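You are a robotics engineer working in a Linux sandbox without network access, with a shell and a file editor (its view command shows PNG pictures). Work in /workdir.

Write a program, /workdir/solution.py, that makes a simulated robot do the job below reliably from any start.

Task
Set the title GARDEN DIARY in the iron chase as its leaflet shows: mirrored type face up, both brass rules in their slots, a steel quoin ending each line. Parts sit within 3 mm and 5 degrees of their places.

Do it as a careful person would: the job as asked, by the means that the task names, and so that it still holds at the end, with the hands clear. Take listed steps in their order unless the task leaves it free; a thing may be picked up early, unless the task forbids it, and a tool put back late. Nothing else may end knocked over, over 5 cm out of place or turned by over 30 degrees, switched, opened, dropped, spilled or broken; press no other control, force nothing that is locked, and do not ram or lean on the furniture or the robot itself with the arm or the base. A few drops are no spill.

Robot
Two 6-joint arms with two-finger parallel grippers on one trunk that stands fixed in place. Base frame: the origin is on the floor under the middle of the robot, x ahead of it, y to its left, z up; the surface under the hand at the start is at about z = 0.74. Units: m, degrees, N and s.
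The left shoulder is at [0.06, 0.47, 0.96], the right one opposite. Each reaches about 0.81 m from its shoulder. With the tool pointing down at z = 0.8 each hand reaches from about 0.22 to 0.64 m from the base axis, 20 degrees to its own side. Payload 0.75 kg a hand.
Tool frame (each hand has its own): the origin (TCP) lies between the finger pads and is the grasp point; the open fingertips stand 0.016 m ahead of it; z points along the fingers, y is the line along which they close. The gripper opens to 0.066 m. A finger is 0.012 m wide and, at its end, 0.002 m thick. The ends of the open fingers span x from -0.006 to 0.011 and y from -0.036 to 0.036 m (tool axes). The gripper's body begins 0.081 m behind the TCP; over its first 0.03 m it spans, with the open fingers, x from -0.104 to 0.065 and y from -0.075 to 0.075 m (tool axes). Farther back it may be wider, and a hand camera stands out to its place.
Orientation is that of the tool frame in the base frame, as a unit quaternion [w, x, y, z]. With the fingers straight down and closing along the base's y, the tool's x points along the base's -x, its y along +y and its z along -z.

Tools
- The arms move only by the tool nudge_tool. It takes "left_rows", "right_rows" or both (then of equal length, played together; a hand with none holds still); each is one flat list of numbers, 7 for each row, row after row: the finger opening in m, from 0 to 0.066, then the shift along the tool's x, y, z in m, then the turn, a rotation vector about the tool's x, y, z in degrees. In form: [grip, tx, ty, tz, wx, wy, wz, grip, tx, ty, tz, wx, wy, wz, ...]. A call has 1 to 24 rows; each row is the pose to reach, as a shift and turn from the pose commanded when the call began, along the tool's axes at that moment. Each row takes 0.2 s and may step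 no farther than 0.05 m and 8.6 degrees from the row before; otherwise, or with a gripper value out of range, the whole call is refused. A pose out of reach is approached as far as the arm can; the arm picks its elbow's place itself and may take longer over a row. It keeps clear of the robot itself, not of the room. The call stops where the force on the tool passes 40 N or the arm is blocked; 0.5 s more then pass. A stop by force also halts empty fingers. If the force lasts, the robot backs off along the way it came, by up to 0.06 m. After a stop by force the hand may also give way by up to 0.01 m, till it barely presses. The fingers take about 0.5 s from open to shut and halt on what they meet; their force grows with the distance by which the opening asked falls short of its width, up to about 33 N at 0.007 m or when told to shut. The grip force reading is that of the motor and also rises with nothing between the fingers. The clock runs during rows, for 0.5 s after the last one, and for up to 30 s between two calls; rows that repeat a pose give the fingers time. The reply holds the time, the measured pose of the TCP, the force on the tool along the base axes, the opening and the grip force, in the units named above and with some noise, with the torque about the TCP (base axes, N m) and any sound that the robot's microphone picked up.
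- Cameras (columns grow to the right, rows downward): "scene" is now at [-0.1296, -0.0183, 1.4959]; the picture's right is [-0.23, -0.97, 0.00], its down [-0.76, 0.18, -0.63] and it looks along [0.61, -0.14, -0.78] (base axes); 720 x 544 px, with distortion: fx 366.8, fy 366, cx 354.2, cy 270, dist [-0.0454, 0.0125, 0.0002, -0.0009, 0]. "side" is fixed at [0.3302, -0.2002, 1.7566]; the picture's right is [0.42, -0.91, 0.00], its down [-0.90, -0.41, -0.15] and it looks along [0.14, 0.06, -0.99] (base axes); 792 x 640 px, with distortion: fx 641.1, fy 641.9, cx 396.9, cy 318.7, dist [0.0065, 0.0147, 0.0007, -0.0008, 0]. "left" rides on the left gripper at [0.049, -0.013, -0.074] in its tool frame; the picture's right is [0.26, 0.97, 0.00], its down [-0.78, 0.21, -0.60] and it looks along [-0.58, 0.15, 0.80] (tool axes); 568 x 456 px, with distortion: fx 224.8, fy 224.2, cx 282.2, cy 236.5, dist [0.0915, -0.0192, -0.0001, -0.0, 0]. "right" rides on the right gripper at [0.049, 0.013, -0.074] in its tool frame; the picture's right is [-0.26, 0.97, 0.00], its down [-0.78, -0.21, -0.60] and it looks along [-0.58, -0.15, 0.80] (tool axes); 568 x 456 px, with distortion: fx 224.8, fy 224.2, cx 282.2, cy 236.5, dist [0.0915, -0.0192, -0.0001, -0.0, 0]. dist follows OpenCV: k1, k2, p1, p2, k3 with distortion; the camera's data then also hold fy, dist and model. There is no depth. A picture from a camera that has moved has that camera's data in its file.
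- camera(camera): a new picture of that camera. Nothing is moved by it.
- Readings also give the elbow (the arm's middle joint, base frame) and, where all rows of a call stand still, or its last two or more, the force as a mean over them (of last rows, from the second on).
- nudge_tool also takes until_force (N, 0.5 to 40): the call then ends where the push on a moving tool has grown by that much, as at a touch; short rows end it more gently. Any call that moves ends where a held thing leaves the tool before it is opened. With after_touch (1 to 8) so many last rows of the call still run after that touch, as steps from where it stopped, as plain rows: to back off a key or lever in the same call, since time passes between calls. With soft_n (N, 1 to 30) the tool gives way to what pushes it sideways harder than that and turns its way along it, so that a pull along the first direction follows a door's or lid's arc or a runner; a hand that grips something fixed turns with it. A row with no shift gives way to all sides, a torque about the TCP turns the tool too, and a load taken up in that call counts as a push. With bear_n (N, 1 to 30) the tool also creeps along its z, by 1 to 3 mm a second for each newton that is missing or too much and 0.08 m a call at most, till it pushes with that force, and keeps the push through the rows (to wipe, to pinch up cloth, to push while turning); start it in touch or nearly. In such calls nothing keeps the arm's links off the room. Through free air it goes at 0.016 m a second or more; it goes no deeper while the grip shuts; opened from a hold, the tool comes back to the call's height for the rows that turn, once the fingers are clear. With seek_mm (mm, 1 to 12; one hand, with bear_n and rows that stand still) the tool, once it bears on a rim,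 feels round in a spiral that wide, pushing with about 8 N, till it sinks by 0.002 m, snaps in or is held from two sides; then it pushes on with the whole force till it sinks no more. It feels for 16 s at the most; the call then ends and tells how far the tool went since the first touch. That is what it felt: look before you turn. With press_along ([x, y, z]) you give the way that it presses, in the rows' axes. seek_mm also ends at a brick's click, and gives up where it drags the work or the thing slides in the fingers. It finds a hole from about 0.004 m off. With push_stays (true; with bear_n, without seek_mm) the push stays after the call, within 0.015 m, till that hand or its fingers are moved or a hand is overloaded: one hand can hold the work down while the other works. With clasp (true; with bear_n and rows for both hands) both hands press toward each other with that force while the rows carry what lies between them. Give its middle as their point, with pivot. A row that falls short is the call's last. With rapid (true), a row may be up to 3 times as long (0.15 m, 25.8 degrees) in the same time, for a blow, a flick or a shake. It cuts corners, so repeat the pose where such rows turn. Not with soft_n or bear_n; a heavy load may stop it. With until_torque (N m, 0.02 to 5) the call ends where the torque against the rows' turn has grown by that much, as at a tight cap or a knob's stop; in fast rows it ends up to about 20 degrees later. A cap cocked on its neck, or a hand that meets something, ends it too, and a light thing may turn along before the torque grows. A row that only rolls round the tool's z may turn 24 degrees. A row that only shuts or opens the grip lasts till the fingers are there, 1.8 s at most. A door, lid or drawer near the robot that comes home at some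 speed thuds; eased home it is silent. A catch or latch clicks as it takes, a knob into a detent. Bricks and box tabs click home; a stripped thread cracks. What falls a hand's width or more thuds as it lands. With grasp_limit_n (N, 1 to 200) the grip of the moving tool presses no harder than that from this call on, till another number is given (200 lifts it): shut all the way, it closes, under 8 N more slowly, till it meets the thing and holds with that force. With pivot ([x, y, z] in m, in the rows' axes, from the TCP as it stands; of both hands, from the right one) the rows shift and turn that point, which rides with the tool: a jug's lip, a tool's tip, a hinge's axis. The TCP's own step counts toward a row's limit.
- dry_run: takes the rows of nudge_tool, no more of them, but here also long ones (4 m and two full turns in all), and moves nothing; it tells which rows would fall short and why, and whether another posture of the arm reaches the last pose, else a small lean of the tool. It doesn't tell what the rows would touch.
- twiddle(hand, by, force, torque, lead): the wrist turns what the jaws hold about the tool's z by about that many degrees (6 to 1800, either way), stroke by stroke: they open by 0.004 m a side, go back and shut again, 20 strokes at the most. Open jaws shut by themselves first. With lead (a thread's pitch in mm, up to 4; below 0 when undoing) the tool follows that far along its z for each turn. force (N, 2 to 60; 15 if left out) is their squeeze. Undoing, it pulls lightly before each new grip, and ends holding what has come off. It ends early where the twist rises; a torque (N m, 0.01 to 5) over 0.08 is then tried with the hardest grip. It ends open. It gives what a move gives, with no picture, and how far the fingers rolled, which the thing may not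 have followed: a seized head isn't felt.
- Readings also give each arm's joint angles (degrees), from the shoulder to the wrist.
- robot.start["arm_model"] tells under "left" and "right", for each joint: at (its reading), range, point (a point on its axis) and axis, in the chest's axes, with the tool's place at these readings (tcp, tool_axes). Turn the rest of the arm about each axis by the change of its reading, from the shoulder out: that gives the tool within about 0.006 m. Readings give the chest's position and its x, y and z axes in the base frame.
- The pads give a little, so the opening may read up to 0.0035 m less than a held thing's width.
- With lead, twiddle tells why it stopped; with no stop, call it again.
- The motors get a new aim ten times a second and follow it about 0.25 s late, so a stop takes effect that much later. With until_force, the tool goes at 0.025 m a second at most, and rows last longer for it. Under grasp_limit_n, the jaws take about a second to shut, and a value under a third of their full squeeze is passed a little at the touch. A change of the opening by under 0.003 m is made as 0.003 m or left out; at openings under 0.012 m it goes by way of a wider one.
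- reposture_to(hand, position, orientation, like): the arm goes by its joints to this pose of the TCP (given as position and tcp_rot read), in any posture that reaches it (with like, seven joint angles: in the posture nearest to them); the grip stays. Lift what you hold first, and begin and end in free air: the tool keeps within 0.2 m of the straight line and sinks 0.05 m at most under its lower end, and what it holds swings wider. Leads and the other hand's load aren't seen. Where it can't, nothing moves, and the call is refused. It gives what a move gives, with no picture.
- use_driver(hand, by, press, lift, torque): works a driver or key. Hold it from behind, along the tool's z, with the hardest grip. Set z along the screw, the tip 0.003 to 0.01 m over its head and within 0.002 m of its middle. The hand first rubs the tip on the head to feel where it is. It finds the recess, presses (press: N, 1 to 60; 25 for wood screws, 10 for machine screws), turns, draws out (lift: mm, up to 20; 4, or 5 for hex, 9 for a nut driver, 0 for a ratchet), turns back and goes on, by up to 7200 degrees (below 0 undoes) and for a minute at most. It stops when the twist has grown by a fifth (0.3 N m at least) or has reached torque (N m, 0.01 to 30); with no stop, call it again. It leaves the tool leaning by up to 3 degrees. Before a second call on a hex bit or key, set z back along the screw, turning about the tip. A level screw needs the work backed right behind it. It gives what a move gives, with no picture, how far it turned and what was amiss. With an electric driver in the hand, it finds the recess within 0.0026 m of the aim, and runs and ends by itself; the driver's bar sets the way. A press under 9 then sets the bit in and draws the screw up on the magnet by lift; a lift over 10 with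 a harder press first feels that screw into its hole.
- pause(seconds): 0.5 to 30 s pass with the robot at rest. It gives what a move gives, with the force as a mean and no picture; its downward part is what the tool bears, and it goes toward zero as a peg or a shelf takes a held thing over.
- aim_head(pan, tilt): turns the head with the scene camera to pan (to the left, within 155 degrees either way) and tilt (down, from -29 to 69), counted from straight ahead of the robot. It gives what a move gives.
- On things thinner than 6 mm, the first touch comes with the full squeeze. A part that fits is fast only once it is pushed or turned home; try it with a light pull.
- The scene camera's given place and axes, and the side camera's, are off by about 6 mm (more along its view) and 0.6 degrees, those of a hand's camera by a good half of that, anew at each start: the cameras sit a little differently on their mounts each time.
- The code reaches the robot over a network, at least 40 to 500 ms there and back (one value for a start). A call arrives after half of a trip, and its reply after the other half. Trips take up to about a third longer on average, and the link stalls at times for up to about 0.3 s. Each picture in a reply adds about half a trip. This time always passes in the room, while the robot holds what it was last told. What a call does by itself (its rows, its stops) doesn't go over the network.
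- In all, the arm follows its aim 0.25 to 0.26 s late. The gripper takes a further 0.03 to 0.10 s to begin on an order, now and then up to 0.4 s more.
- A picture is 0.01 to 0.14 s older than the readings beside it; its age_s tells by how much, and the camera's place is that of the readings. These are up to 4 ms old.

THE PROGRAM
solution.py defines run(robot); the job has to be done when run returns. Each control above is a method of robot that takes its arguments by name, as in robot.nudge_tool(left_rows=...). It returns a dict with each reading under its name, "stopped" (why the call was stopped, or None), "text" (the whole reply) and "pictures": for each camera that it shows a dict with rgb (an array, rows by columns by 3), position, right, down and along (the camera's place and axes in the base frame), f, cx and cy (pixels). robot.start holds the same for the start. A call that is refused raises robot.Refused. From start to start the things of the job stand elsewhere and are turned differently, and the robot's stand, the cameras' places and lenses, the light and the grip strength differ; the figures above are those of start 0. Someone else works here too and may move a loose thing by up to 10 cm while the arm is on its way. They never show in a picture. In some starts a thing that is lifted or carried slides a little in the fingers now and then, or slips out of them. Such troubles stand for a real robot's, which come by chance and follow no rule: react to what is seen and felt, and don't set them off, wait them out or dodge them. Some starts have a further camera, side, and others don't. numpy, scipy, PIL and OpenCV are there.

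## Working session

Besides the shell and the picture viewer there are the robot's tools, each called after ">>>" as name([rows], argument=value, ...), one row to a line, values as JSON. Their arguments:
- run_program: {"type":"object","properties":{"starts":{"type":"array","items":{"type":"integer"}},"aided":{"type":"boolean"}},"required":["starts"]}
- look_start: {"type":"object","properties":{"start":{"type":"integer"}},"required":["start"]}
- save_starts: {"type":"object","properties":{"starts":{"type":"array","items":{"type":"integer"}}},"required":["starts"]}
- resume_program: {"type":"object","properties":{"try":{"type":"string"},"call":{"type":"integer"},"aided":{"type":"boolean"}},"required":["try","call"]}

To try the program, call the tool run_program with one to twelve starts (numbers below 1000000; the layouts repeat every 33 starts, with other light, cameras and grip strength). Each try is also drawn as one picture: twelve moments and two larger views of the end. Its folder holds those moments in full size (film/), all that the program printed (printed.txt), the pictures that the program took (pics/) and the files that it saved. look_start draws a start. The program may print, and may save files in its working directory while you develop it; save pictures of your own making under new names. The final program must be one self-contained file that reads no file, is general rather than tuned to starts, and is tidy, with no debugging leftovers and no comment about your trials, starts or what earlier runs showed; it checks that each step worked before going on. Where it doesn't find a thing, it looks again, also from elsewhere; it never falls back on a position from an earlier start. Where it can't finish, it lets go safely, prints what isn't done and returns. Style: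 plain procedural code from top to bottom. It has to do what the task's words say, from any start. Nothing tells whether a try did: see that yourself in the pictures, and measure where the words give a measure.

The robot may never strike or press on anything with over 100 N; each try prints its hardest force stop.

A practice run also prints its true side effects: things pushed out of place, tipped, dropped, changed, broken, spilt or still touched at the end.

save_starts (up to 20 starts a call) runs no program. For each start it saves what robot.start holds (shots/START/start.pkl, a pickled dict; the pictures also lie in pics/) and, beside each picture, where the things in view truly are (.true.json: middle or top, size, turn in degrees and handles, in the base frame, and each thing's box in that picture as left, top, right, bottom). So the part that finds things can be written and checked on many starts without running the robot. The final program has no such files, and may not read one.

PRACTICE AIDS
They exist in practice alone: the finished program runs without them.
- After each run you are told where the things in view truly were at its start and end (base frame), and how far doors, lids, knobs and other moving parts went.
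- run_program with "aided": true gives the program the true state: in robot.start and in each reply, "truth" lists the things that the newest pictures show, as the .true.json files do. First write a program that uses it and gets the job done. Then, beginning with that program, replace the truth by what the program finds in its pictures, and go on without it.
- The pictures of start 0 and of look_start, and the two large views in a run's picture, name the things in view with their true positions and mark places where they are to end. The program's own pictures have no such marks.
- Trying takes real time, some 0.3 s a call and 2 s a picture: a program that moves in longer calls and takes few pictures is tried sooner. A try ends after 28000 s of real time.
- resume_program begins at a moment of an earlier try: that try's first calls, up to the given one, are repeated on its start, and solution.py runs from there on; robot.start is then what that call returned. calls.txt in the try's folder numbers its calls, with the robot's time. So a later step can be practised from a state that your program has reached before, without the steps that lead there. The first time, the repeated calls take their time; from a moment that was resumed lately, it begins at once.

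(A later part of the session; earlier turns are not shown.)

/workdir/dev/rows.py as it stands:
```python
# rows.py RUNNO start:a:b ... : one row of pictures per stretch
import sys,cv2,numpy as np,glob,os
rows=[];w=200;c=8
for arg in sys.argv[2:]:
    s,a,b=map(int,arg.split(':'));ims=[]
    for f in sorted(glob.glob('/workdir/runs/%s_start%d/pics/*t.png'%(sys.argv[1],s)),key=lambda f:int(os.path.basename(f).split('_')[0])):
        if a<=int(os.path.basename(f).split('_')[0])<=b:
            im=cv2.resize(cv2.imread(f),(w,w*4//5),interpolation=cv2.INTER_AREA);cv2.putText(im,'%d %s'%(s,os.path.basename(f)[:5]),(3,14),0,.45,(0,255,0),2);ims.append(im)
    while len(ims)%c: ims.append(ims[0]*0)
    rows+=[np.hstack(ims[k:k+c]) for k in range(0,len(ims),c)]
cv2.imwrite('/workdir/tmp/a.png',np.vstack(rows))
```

View /workdir/tmp/a1.png

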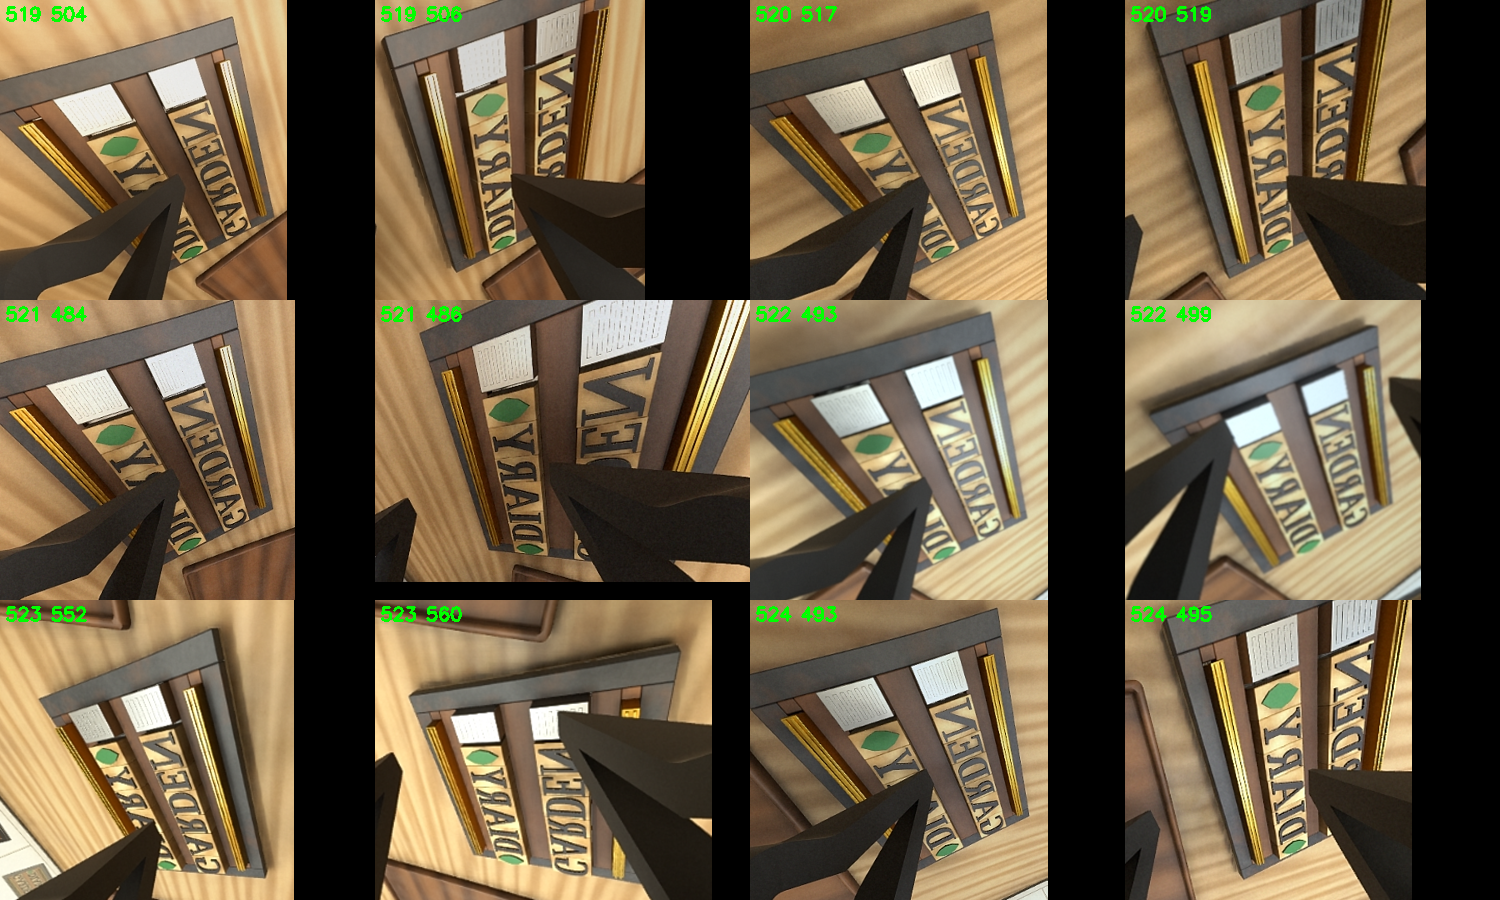

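View /workdir/tmp/a2.png

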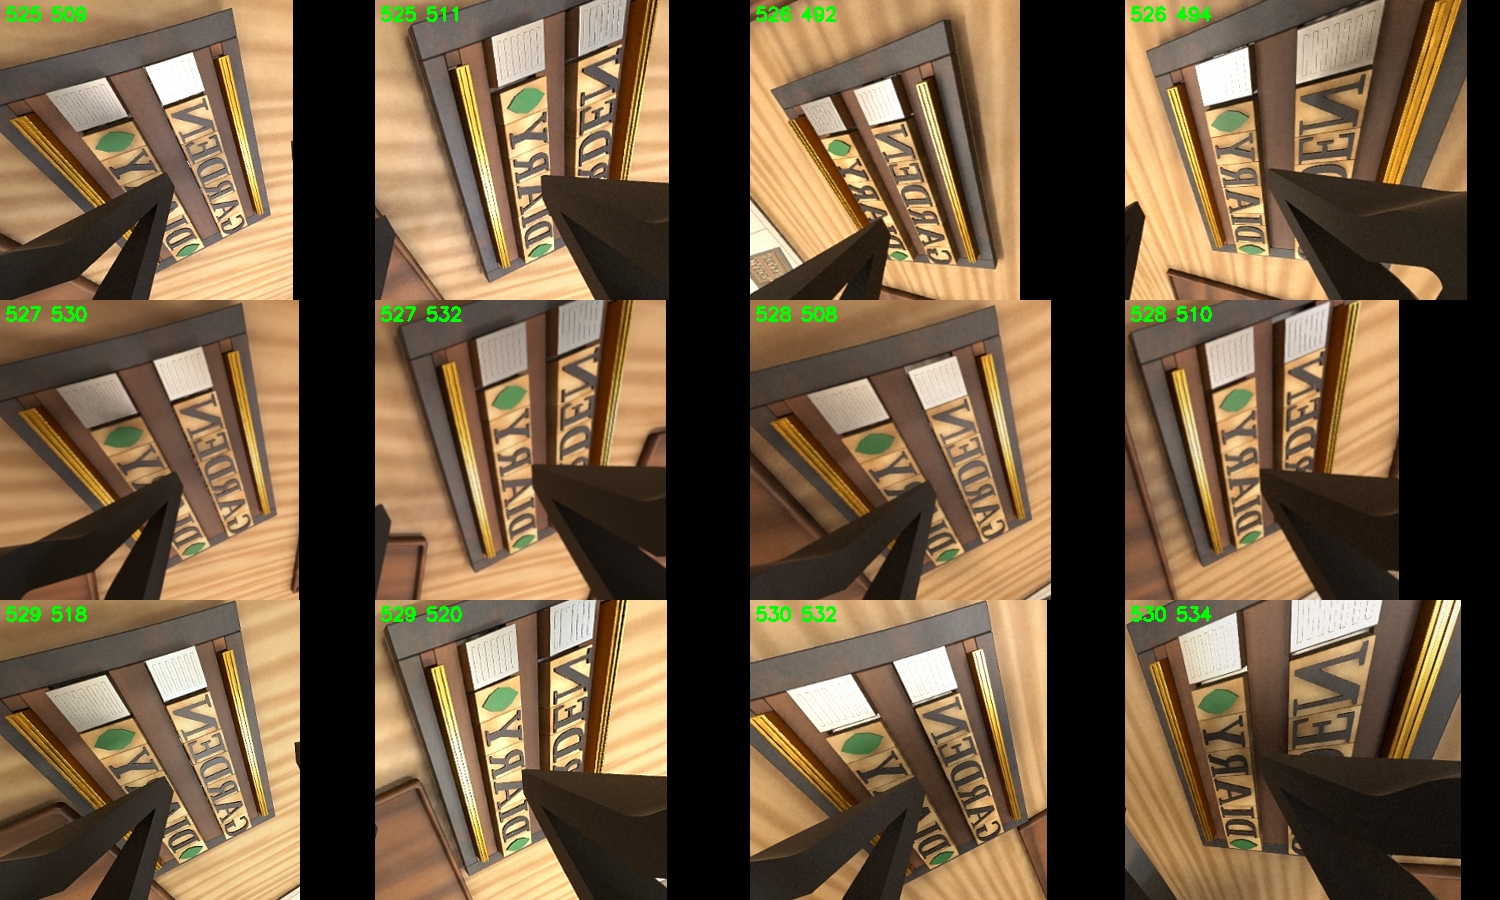

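```bash
cd /workdir && export OPENBLAS_NUM_THREADS=1 && python dev/rows.py 095 517:456:590 509:430:530 && cp tmp/a.png tmp/b1.png; for s in 519 520 521 522 523 524 525 526 527 528 529 530; do echo == $s; ls runs/096_start$s/pics | grep png | sed 's/.png//;s/_right/r/;s/_left/l/;s/_scene/s/' | tail -n +20| tr '\n' ' '; echo; done; grep -n "def \|thud\|sound" solution.py | sed -n 1,200p | awk -F'(' '{printf "%s; ", $1}'
```

```text
== 519
046r 048r 051r 064r 067l 082r 091r 098r 100r 106r 114r 116r 121r 128r 130r 136r 145r 148l 162r 171r 178r 180r 185r 194r 196r 202r 208r 210r 221r 227r 236r 238r 245r 251r 255l 268r 277r 284r 287l 304r 312r 319r 321r 334r 339r 346r 348r 354r 360r 362r 368r 382r 387l 399r 410r 425r 427r 432r 434r 442r 445r 456r 461r 463r 469r 476r 478r 480r 482r 484r 486r 488r 490r 492r 494r 496r 498r 500r 502r 504r 506r 508r 510r 512r 515r 522r 530r 536r 538r 540r 
== 520
046r 048r 051r 070r 074l 086r 094r 101r 104r 109r 116r 119r 124r 132r 135r 141r 149r 153l 168r 176r 183r 185r 190r 197r 199r 205r 213r 217l 231r 237r 244r 246r 256r 261r 267r 271l 281r 287r 294r 297l 310r 316r 323r 326l 340r 347r 354r 356r 361r 368r 370r 382r 389r 402r 406l 419r 427r 439r 441r 446r 448r 455r 458l 470r 477r 479r 488r 490r 492r 494r 496r 498r 500r 502r 504r 506r 508r 511r 513r 515r 517r 519r 521r 523r 525r 532r 541r 547r 550r 552r 
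== 521
047r 050r 052r 055r 057r 060r 062r 065r 067r 071l 083r 089r 097r 099r 105r 113r 115r 121r 129r 131r 137r 146r 149l 163r 171r 178r 181r 186r 194r 196r 201r 208r 210r 221r 226r 233r 235r 240r 247r 250l 263r 271r 277r 280l 294r 301r 307r 309r 320r 325r 331r 333r 339r 345r 347r 352r 366r 370l 385r 394r 405r 408r 413r 415r 424r 427r 431r 441r 446r 448r 456r 458r 460r 462r 464r 466r 468r 470r 472r 474r 476r 478r 480r 482r 484r 486r 489r 491r 493r 500r 508r 515r 517r 519r 
== 522
046r 048r 051r 064r 068l 085r 092r 100r 102r 108r 116r 118r 123r 130r 140r 143r 148r 156r 159l 173r 179r 186r 188r 193r 202r 204r 211r 217r 220r 229r 235r 244r 246r 252r 260r 264l 277r 285r 291r 296l 313r 319r 326r 328r 339r 345r 351r 353r 358r 365r 367r 373r 386r 389l 399r 407r 418r 421r 426r 428r 435r 437r 448r 453r 455r 464r 466r 468r 470r 472r 474r 476r 478r 481r 483r 485r 487r 489r 491r 493r 495r 497r 499r 501r 503r 505r 507r 515r 523r 529r 531r 533r 535r 
== 523
046r 048r 051r 065r 069l 078l 090r 099r 106r 109r 116r 123r 127r 134r 140r 144r 154r 164r 167l 181r 189r 196r 199r 208r 217r 220r 227r 229r 231r 238r 242r 252r 258r 265r 268r 278r 285r 288l 303r 308r 318r 321l 326l 332l 347r 353r 360r 363l 377r 382r 392r 395r 401r 409r 412r 418r 430r 435l 447r 457r 471r 474r 480r 483r 489r 492l 506r 511r 513r 515r 517r 523r 525r 527r 529r 531r 533r 535r 538r 540r 542r 544r 546r 548r 550r 552r 554r 556r 558r 560r 562r 569r 577r 583r 585r 587r 
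== 524
047r 050r 052r 055r 057r 060r 062r 065r 067r 070r 081r 085r 097r 103r 110r 112r 118r 125r 127r 133r 139r 142r 147r 154r 157l 170r 176r 183r 185r 190r 197r 199r 204r 207r 209r 215r 217r 228r 234r 241r 243r 249r 255r 258l 271r 278r 284r 287r 298r 303r 309r 312r 323r 328r 335r 337r 342r 348r 351r 361r 368r 382r 386l 399r 408r 419r 421r 427r 429r 435r 438r 451r 456r 458r 464r 466r 468r 470r 472r 474r 476r 478r 480r 482r 484r 487r 489r 491r 493r 495r 497r 499r 501r 508r 515r 521r 524r 526r 
== 525
046r 048r 051r 065r 069l 087r 098r 107r 109r 115r 124r 127r 132r 139r 141r 147r 157r 160l 174r 180r 187r 189r 194r 201r 203r 209r 218r 221r 232r 239r 246r 249r 255r 261r 270r 273l 286r 293r 302r 305l 319r 326r 333r 335r 349r 354r 362r 364r 370r 376r 380r 386r 399r 402l 413r 422r 434r 437r 442r 444r 452r 455r 466r 471r 473r 480r 482r 484r 486r 488r 490r 492r 495r 497r 499r 501r 503r 505r 507r 509r 511r 513r 515r 517r 525r 533r 539r 545r 547r 549r 
== 526
046r 048r 051r 064r 067l 082r 088r 095r 099r 106r 114r 117r 124r 132r 135r 143r 150r 153l 167r 172r 180r 183r 191r 197r 201r 207r 214r 217r 228r 233r 240r 243r 249r 256r 259l 272r 277r 285r 287r 299r 304r 310r 313r 327r 332r 339r 342r 349r 356r 358r 363r 376r 379l 389r 397r 409r 413r 418r 421r 423r 425r 431r 434r 446r 451r 453r 455r 457r 464r 466r 468r 470r 472r 474r 476r 478r 480r 482r 484r 486r 488r 490r 492r 494r 496r 498r 501r 509r 516r 522r 524r 526r 
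== 527
046r 048r 051r 066r 071l 087r 094r 102r 105r 112r 122r 126r 132r 140r 144r 157r 163r 170r 174l 187r 195r 201r 204r 211r 221r 224r 230r 238r 240r 251r 256r 263r 265r 277r 283r 290r 294l 306r 313r 319r 322l 337r 344r 350r 352r 361r 367r 373r 376r 382r 392r 394r 399r 412r 416l 428r 437r 449r 452r 457r 460r 466r 473r 476r 487r 492r 494r 502r 504r 506r 508r 510r 512r 514r 516r 518r 520r 522r 524r 526r 528r 530r 532r 534r 537r 539r 546r 553r 559r 561r 563r 
== 528
046r 048r 051r 065r 070l 086r 093r 100r 107r 109r 115r 122r 124r 131r 139r 141r 148r 156r 159l 173r 180r 188r 190r 196r 202r 209r 211r 217r 225r 227r 239r 244r 251r 253r 258r 265r 269l 286r 294r 301r 305l 319r 326r 335r 339l 351r 358r 364r 366r 371r 381r 383r 388r 402r 405l 417r 424r 436r 438r 443r 445r 452r 454r 465r 470r 472r 479r 481r 483r 485r 487r 489r 492r 494r 496r 498r 500r 502r 504r 506r 508r 510r 512r 514r 516r 523r 533r 539r 541r 543r 
== 529
046r 048r 051r 053r 056r 074r 077l 089r 095r 104r 107r 112r 119r 121r 127r 135r 137r 143r 150r 154l 167r 174r 182r 184r 189r 196r 198r 204r 206r 208r 214r 218l 232r 237r 245r 247r 253r 263r 266l 279r 286r 294r 297l 312r 319r 326r 329l 342r 348r 358r 360r 365r 371r 374r 385r 393r 406r 411l 423r 432r 443r 445r 450r 452r 459r 462l 474r 480r 483r 489r 491r 493r 495r 497r 499r 501r 503r 505r 507r 509r 511r 513r 516r 518r 520r 522r 524r 526r 533r 541r 548r 550r 552r 
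== 530
046r 048r 051r 065r 069l 083r 091r 102r 104r 110r 116r 119r 125r 134r 137r 148r 153r 162r 166l 180r 188r 195r 197r 202r 210r 212r 218r 226r 230l 244r 249r 255r 257r 268r 274r 280r 283l 297r 304r 313r 316l 331r 338r 344r 347l 360r 367r 375r 377r 383r 392r 394r 400r 413r 417l 432r 441r 453r 455r 460r 462r 469r 473l 488r 494r 497r 504r 506r 508r 510r 512r 514r 516r 518r 520r 522r 524r 526r 528r 530r 532r 534r 536r 539r 541r 548r 555r 563r 565r 567r 
89:def turn; 94:def about; 98:def pose; 104:def shift; 108:def spin; 112:def flat; 116:def yaw_of; 120:def lean_of; 124:def wrap; 128:def inverse; 132:def apply; 136:def twist; 141:def untwist; 145:def apart; 150:def squared_up; 155:def project; 166:def rays; 174:def sample; 181:def block; 187:def placed; 191:def glyph_outlines; 196:def glyph_stencil; 202:def part_model; 211:def chase_model; 223:def tray_model; 227:def cast; 249:def edge_points; 271:def brightness; 275:def greyness; 280:def inkiness; 285:def goldenness; 289:def yellowness; 294:def outlined; 300:def match_edges; 312:    def across; 315:    def expected; 343:def fit_model; 356:        def misses; 371:def share_of; 378:def grid; 382:def overhead; 391:def templates; 423:def scan; 451:def finger_points; 455:def past_fingers; 471:def camera_pose; 475:def set_up_arm; 488:def forward; 500:def backward; 513:def tool_pose; 519:def from_shoulder; 525:def posture; 535:def clear_of_room; 542:def reachable; 554:def passable; 559:def lag_limits; 565:def take_readings; 573:def send; 594:def line_to; 606:def move; 623:def off_by; 629:def learn_aim; 636:def settle; 647:def lifted; 652:def travel; 667:def park; 674:def look; 686:def aligned; 693:def measure_mount; 705:    def pixels; 708:    def outward; 713:    def contrast; 732:def calibrate; 743:    def misses; 767:def within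; 773:def ground_at; 780:def chase_in; 794:def trays_in; 803:def wall_in; 810:def look_over_table; 823:def fit_part; 856:def family; 861:def kinds_with; 866:def times_missed; 870:def parts_in; 896:def upright; 900:def known; 905:def unset; 910:def forget; 914:def note_part; 928:def note_parts_in; 945:def viewpoint; 958:def survey; 980:def match_arms; 999:def measure_tray; 1008:def search; 1023:def grip; 1031:def width_held; 1035:def outline; 1041:def clearance; 1047:def footprints; 1052:def rims; 1059:def hand_room; 1067:def room_beside; 1073:def easiest_grasp; 1099:def take; 1113:def feel_table; 1124:def pick; 1148:def centred; 1154:def laden; 1158:def holds; 1162:def shut_on; 1169:def free_spot; 1191:def put_down; 1214:def slide_rule; 1234:def make_room; 1236:    def room; 1244:def ribbed_side; 1259:def meeting; 1272:def hand_over; 1303:def ridged; 1318:def roll_over; 1331:def places; 1341:def set_parts_model; 1345:def measure_chase; 1362:def find_chase; 1381:def workable; 1386:def working_place; 1402:def handles; 1421:def drag; 1439:def draw_chase_near; 1457:def measure_held; 1468:def feel_held; 1476:def shoulder_side; 1480:def way_in; 1512:def let_go; 1518:def insert; 1550:def measure_seat; 1559:def strip_covered; 1566:def seated; 1574:def check_seat; 1595:def straighten; 1606:def grip_again; 1630:def strangeness; 1647:def stray_on_chase; 1672:def highest_under; 1678:def stray_grasps; 1700:def clear_chase; 1726:def look_for_missing; 1738:def next_grasp; 1752:def fetch; 1783:def take_out; 1797:def set_part; 1818:def mend; 1830:def go_over_work; 1841:def prepare; 1857:def clear_hands; 1872:def run; 
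```

View /workdir/tmp/b1.png

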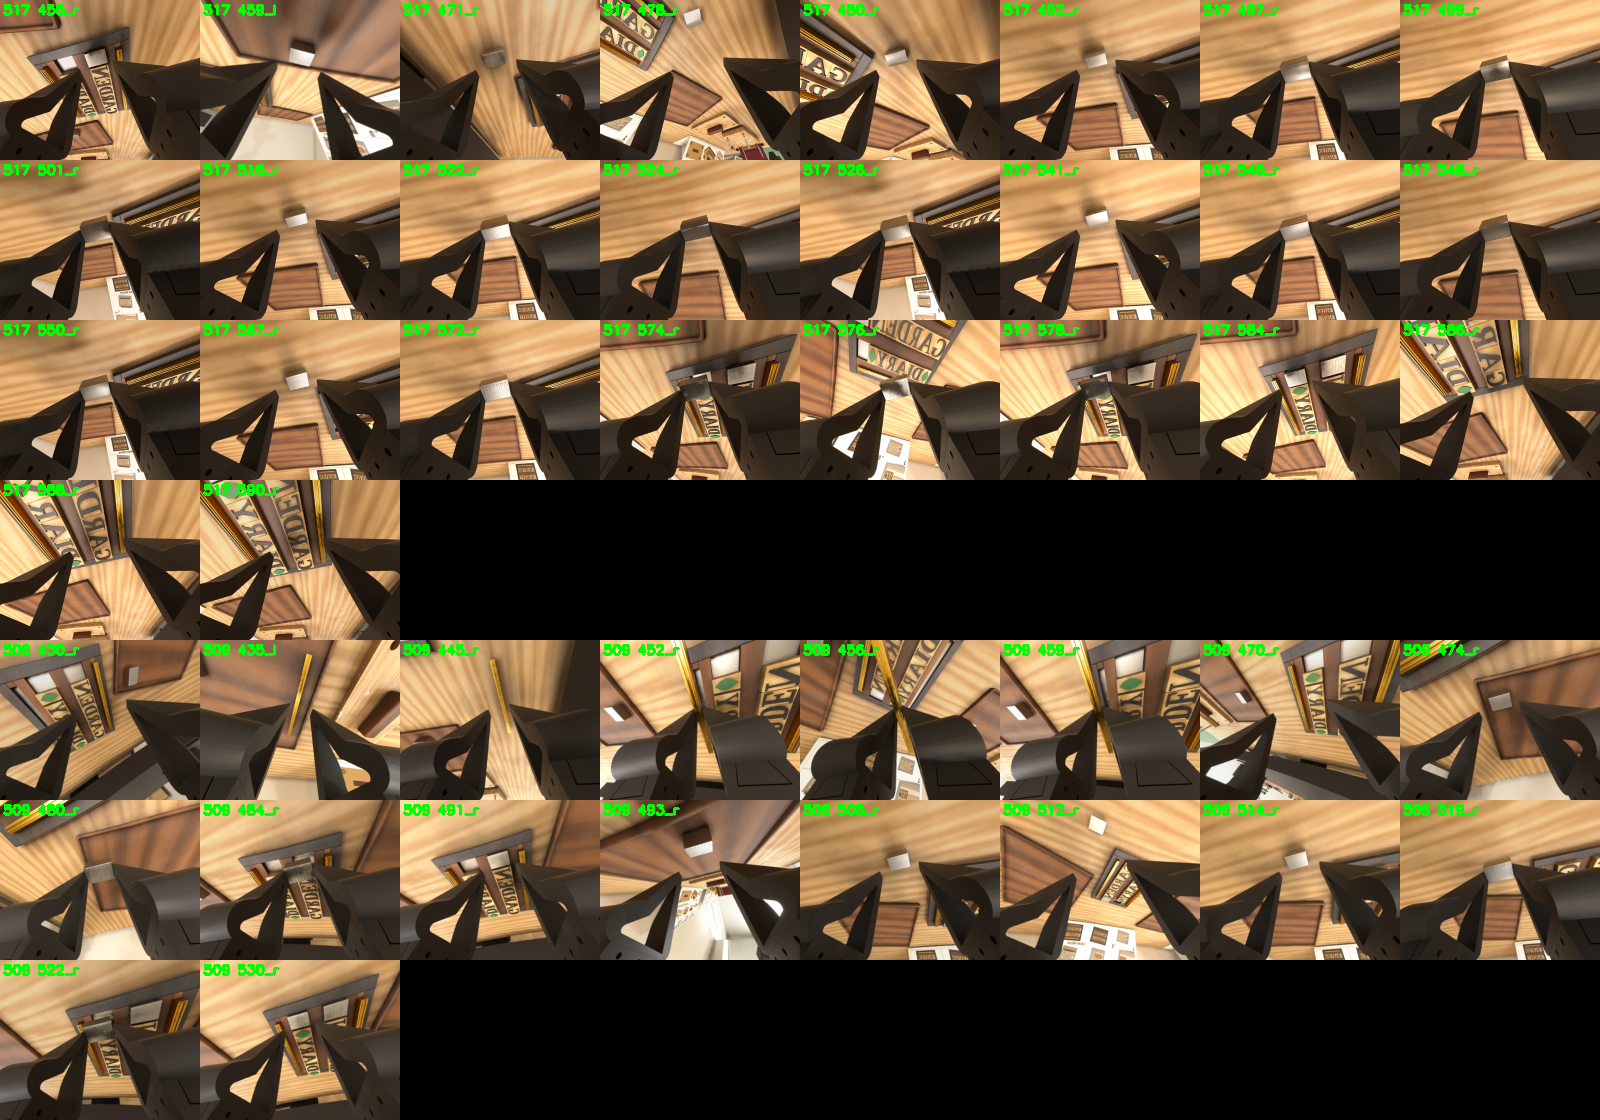

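```bash
cd /workdir && export OPENBLAS_NUM_THREADS=1 && python dev/rows.py 096 523:65:109 523:318:363 523:220:242 524:62:112 524:199:217 529:198:218 526:413:457 && cp tmp/a.png tmp/b1.png; python dev/rows.py 095 515:160:202 508:108:130 508:338:362 511:415:440 518:420:445 512:333:368 && cp tmp/a.png tmp/b2.png; sed -n 1750,1888p solution.py
```

```text
def fetch(kind):
    """Brings a part of this kind into the right hand, in the plain grip. Returns that grip."""
    baffled = 0
    for _ in range(30):
        search(kind, 1, WORLD["chase"][:3, 3])
        grasp = next_grasp(kind)
        if grasp is None and (baffled > 3 or not known(kind)):
            raise Trouble(f"no {kind} was found within reach")
        if grasp is None:
            doubtful, baffled = known(kind)[0], baffled + 1
            if doubtful["kind"] == "fallen rule":
                make_room(doubtful)
            forget(doubtful)
            search(kind, unset(kind), doubtful["T"][:3, 3], 0.25)
            continue
        hand, taken = grasp["hand"], grasp["part"]["kind"]
        hold = pick(grasp)
        WORLD["failed"] = WORLD["failed"] + [grasp] if hold is None else []
        if hold is not None and taken == "fallen rule":
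            (hand, hold), taken = hand_over(hand, hold), "rule"
        elif hold is not None and grasp["plain"] and family(taken) == kind:
            if taken == kind and (kind != "quoin" or ridged(hold)):
                return hold
            roll_over(taken, hold)
            hold = None
        if hold is not None:
            put_down(hand, taken, hold)
        look_for_missing(family(taken), hand)
    raise Trouble(f"no {kind} could be taken")


def take_out(index):
    """Takes a badly set part out of the chase. Returns the grip on it, or None if it has to be fetched anew.

    A rule is put down on the table, because the camera can't measure it between the fingers."""
    kind, hold = places()[index][0], grip_again(index)
    del WORLD["set"][index]
    if hold is not None and kind != "rule":
        return hold
    if hold is not None:
        put_down("right", kind, hold)
    look_for_missing(kind, "right")
    return None


def set_part(index, hold=None):
    """Sets one part, which may be in the hand already, and checks it; if it is not seated it is taken out and set anew."""
    kind = places()[index][0]
    for attempt in range(5):
        hold = fetch(kind) if hold is None else hold
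        if insert(index, hold):
            WORLD["set"][index] = places(spread=kind == "quoin")[index][1]
            if check_seat(index) or attempt >= 3:
                return
            hold = take_out(index)
        elif laden("right"):
            put_down("right", kind, hold)
            hold = None
            find_chase()
            draw_chase_near()
        else:
            hold = None
            look_for_missing(kind, "right")
    raise Trouble(f"the {kind} did not go in")


def mend(index):
    """Slides and presses a set type to its place; what can't be mended so is taken out and set anew."""
    kind, place = places()[index]
    hold = grip_again(index) if kind in GLYPHS else None
    if hold is not None:
        move("right", WORLD["chase"] @ place @ shift(-0.0015, 0, -0.001) @ hold, stride=0.001, dwell=1)
        let_go(kind)
        WORLD["set"][index] = place
    elif not check_seat(index):
        set_part(index, take_out(index))


def go_over_work():
    """Looks at all set parts once more and mends those that are off. Returns those that are still not seen seated.

    Setting has pushed the lines up to their starts, so their last types may have to be slid back."""
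    off = [index for index, (kind, place) in enumerate(places())
           if not check_seat(index) or (kind in GLYPHS and WORLD["set"][index][0, 3] - place[0, 3] > 0.002)]
    for index in reversed(off):
        mend(index)
    return [index for index in off if not check_seat(index)]


def prepare():
    """Finds the things, calibrates the arms and brings the chase into reach."""
    for hand in HANDS:
        park(hand)
    look_over_table()
    surveys = {hand: survey(hand) for hand in ("left", "right")}
    match_arms(surveys["left"])
    find_chase()
    for hand, views in surveys.items():
        views = [aligned(view) for view in views]
        measure_tray(hand, views)
        for view in views:
            note_parts_in(view)
    draw_chase_near()


def clear_hands():
    """Puts down what a hand still holds, on a free spot or else right under it, and takes both hands away."""
    for hand, arm in ARMS.items():
        if laden(hand) and arm["load"]:
            kind, hold = arm["load"]
            try:
                put_down(hand, kind, hold)
            except Trouble:
                move(hand, upright(tool_pose(hand) @ inverse(hold)) @ hold, stride=0.008)
        if arm["opening"] == 0:
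            move(hand, opening=arm["gap"] + 0.01)
    for hand in HANDS:
        park(hand)


def run(robot):
    WORLD.update(robot=robot, working=None, trays={}, loose=[], missed=[], failed=[], set={})
    for hand in HANDS:
        set_up_arm(robot.start, hand)
    try:
        prepare()
        for index in range(len(places())):
            set_part(index)
        undone = go_over_work()
    except (Trouble, robot.Refused) as trouble:
        print(f"Stopped before the last check: {trouble}")
        undone = [index for index in range(len(places())) if index not in WORLD["set"]]
    clear_hands()
    if undone:
        print("Not set, or not seen seated:", ", ".join(f"{places()[index][0]} (part {index + 1})" for index in undone))
    else:
        print("All parts are set.")
```

View /workdir/tmp/b1.png

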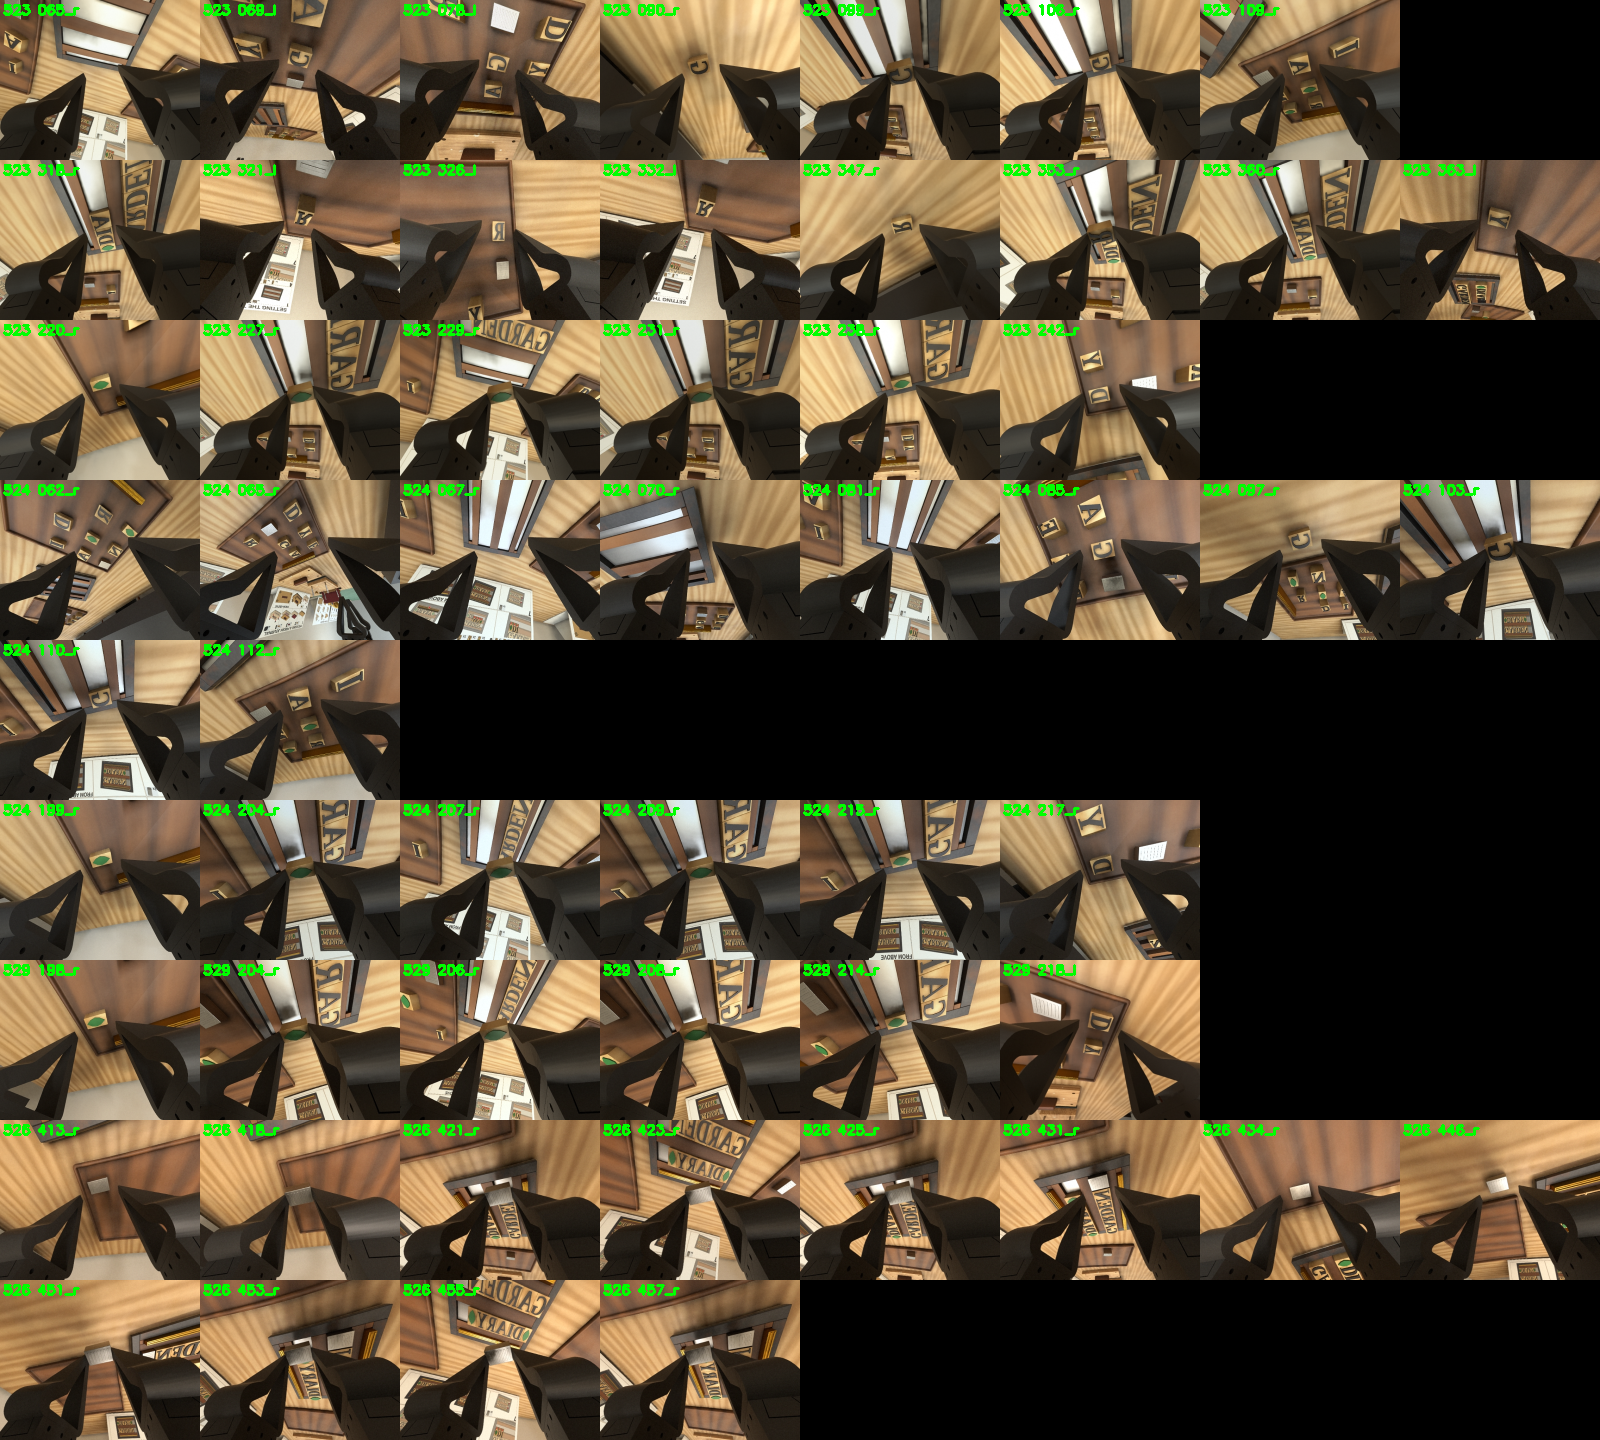

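View /workdir/tmp/b2.png

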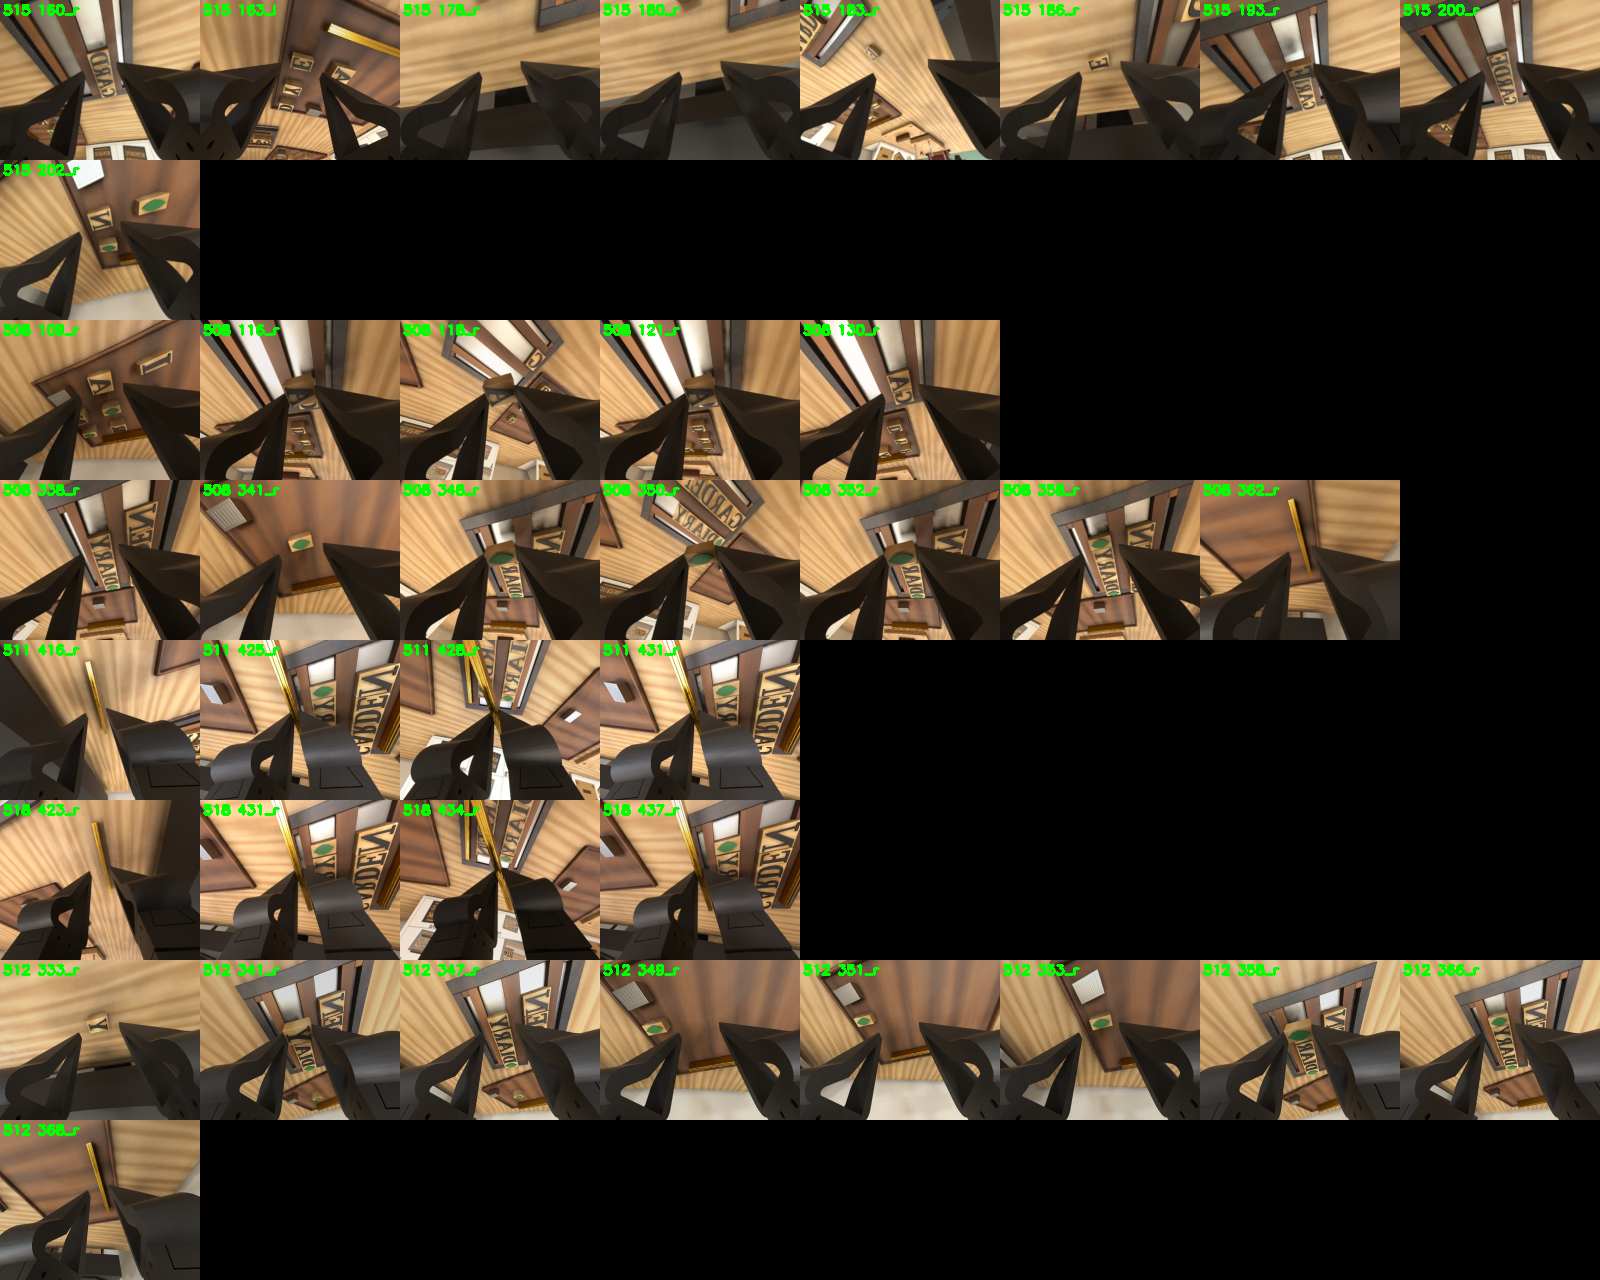

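```bash
cd /workdir && cmp solution.py tmp/final_095.py && cmp solution.py runs/096_start530/solution.py && echo "same as run" && grep -nE "open\(|imread|imwrite|pickle|truth|np\.(load|save)|TODO|debug" solution.py; grep -n "^import\|^from" solution.py
```

```text
same as run
7:import functools
8:import itertools
10:import cv2
11:import numpy as np
12:from scipy.ndimage import binary_closing, binary_opening, gaussian_filter1d, label, maximum_filter, median_filter
13:from scipy.optimize import least_squares
14:from scipy.spatial.transform import Rotation
```

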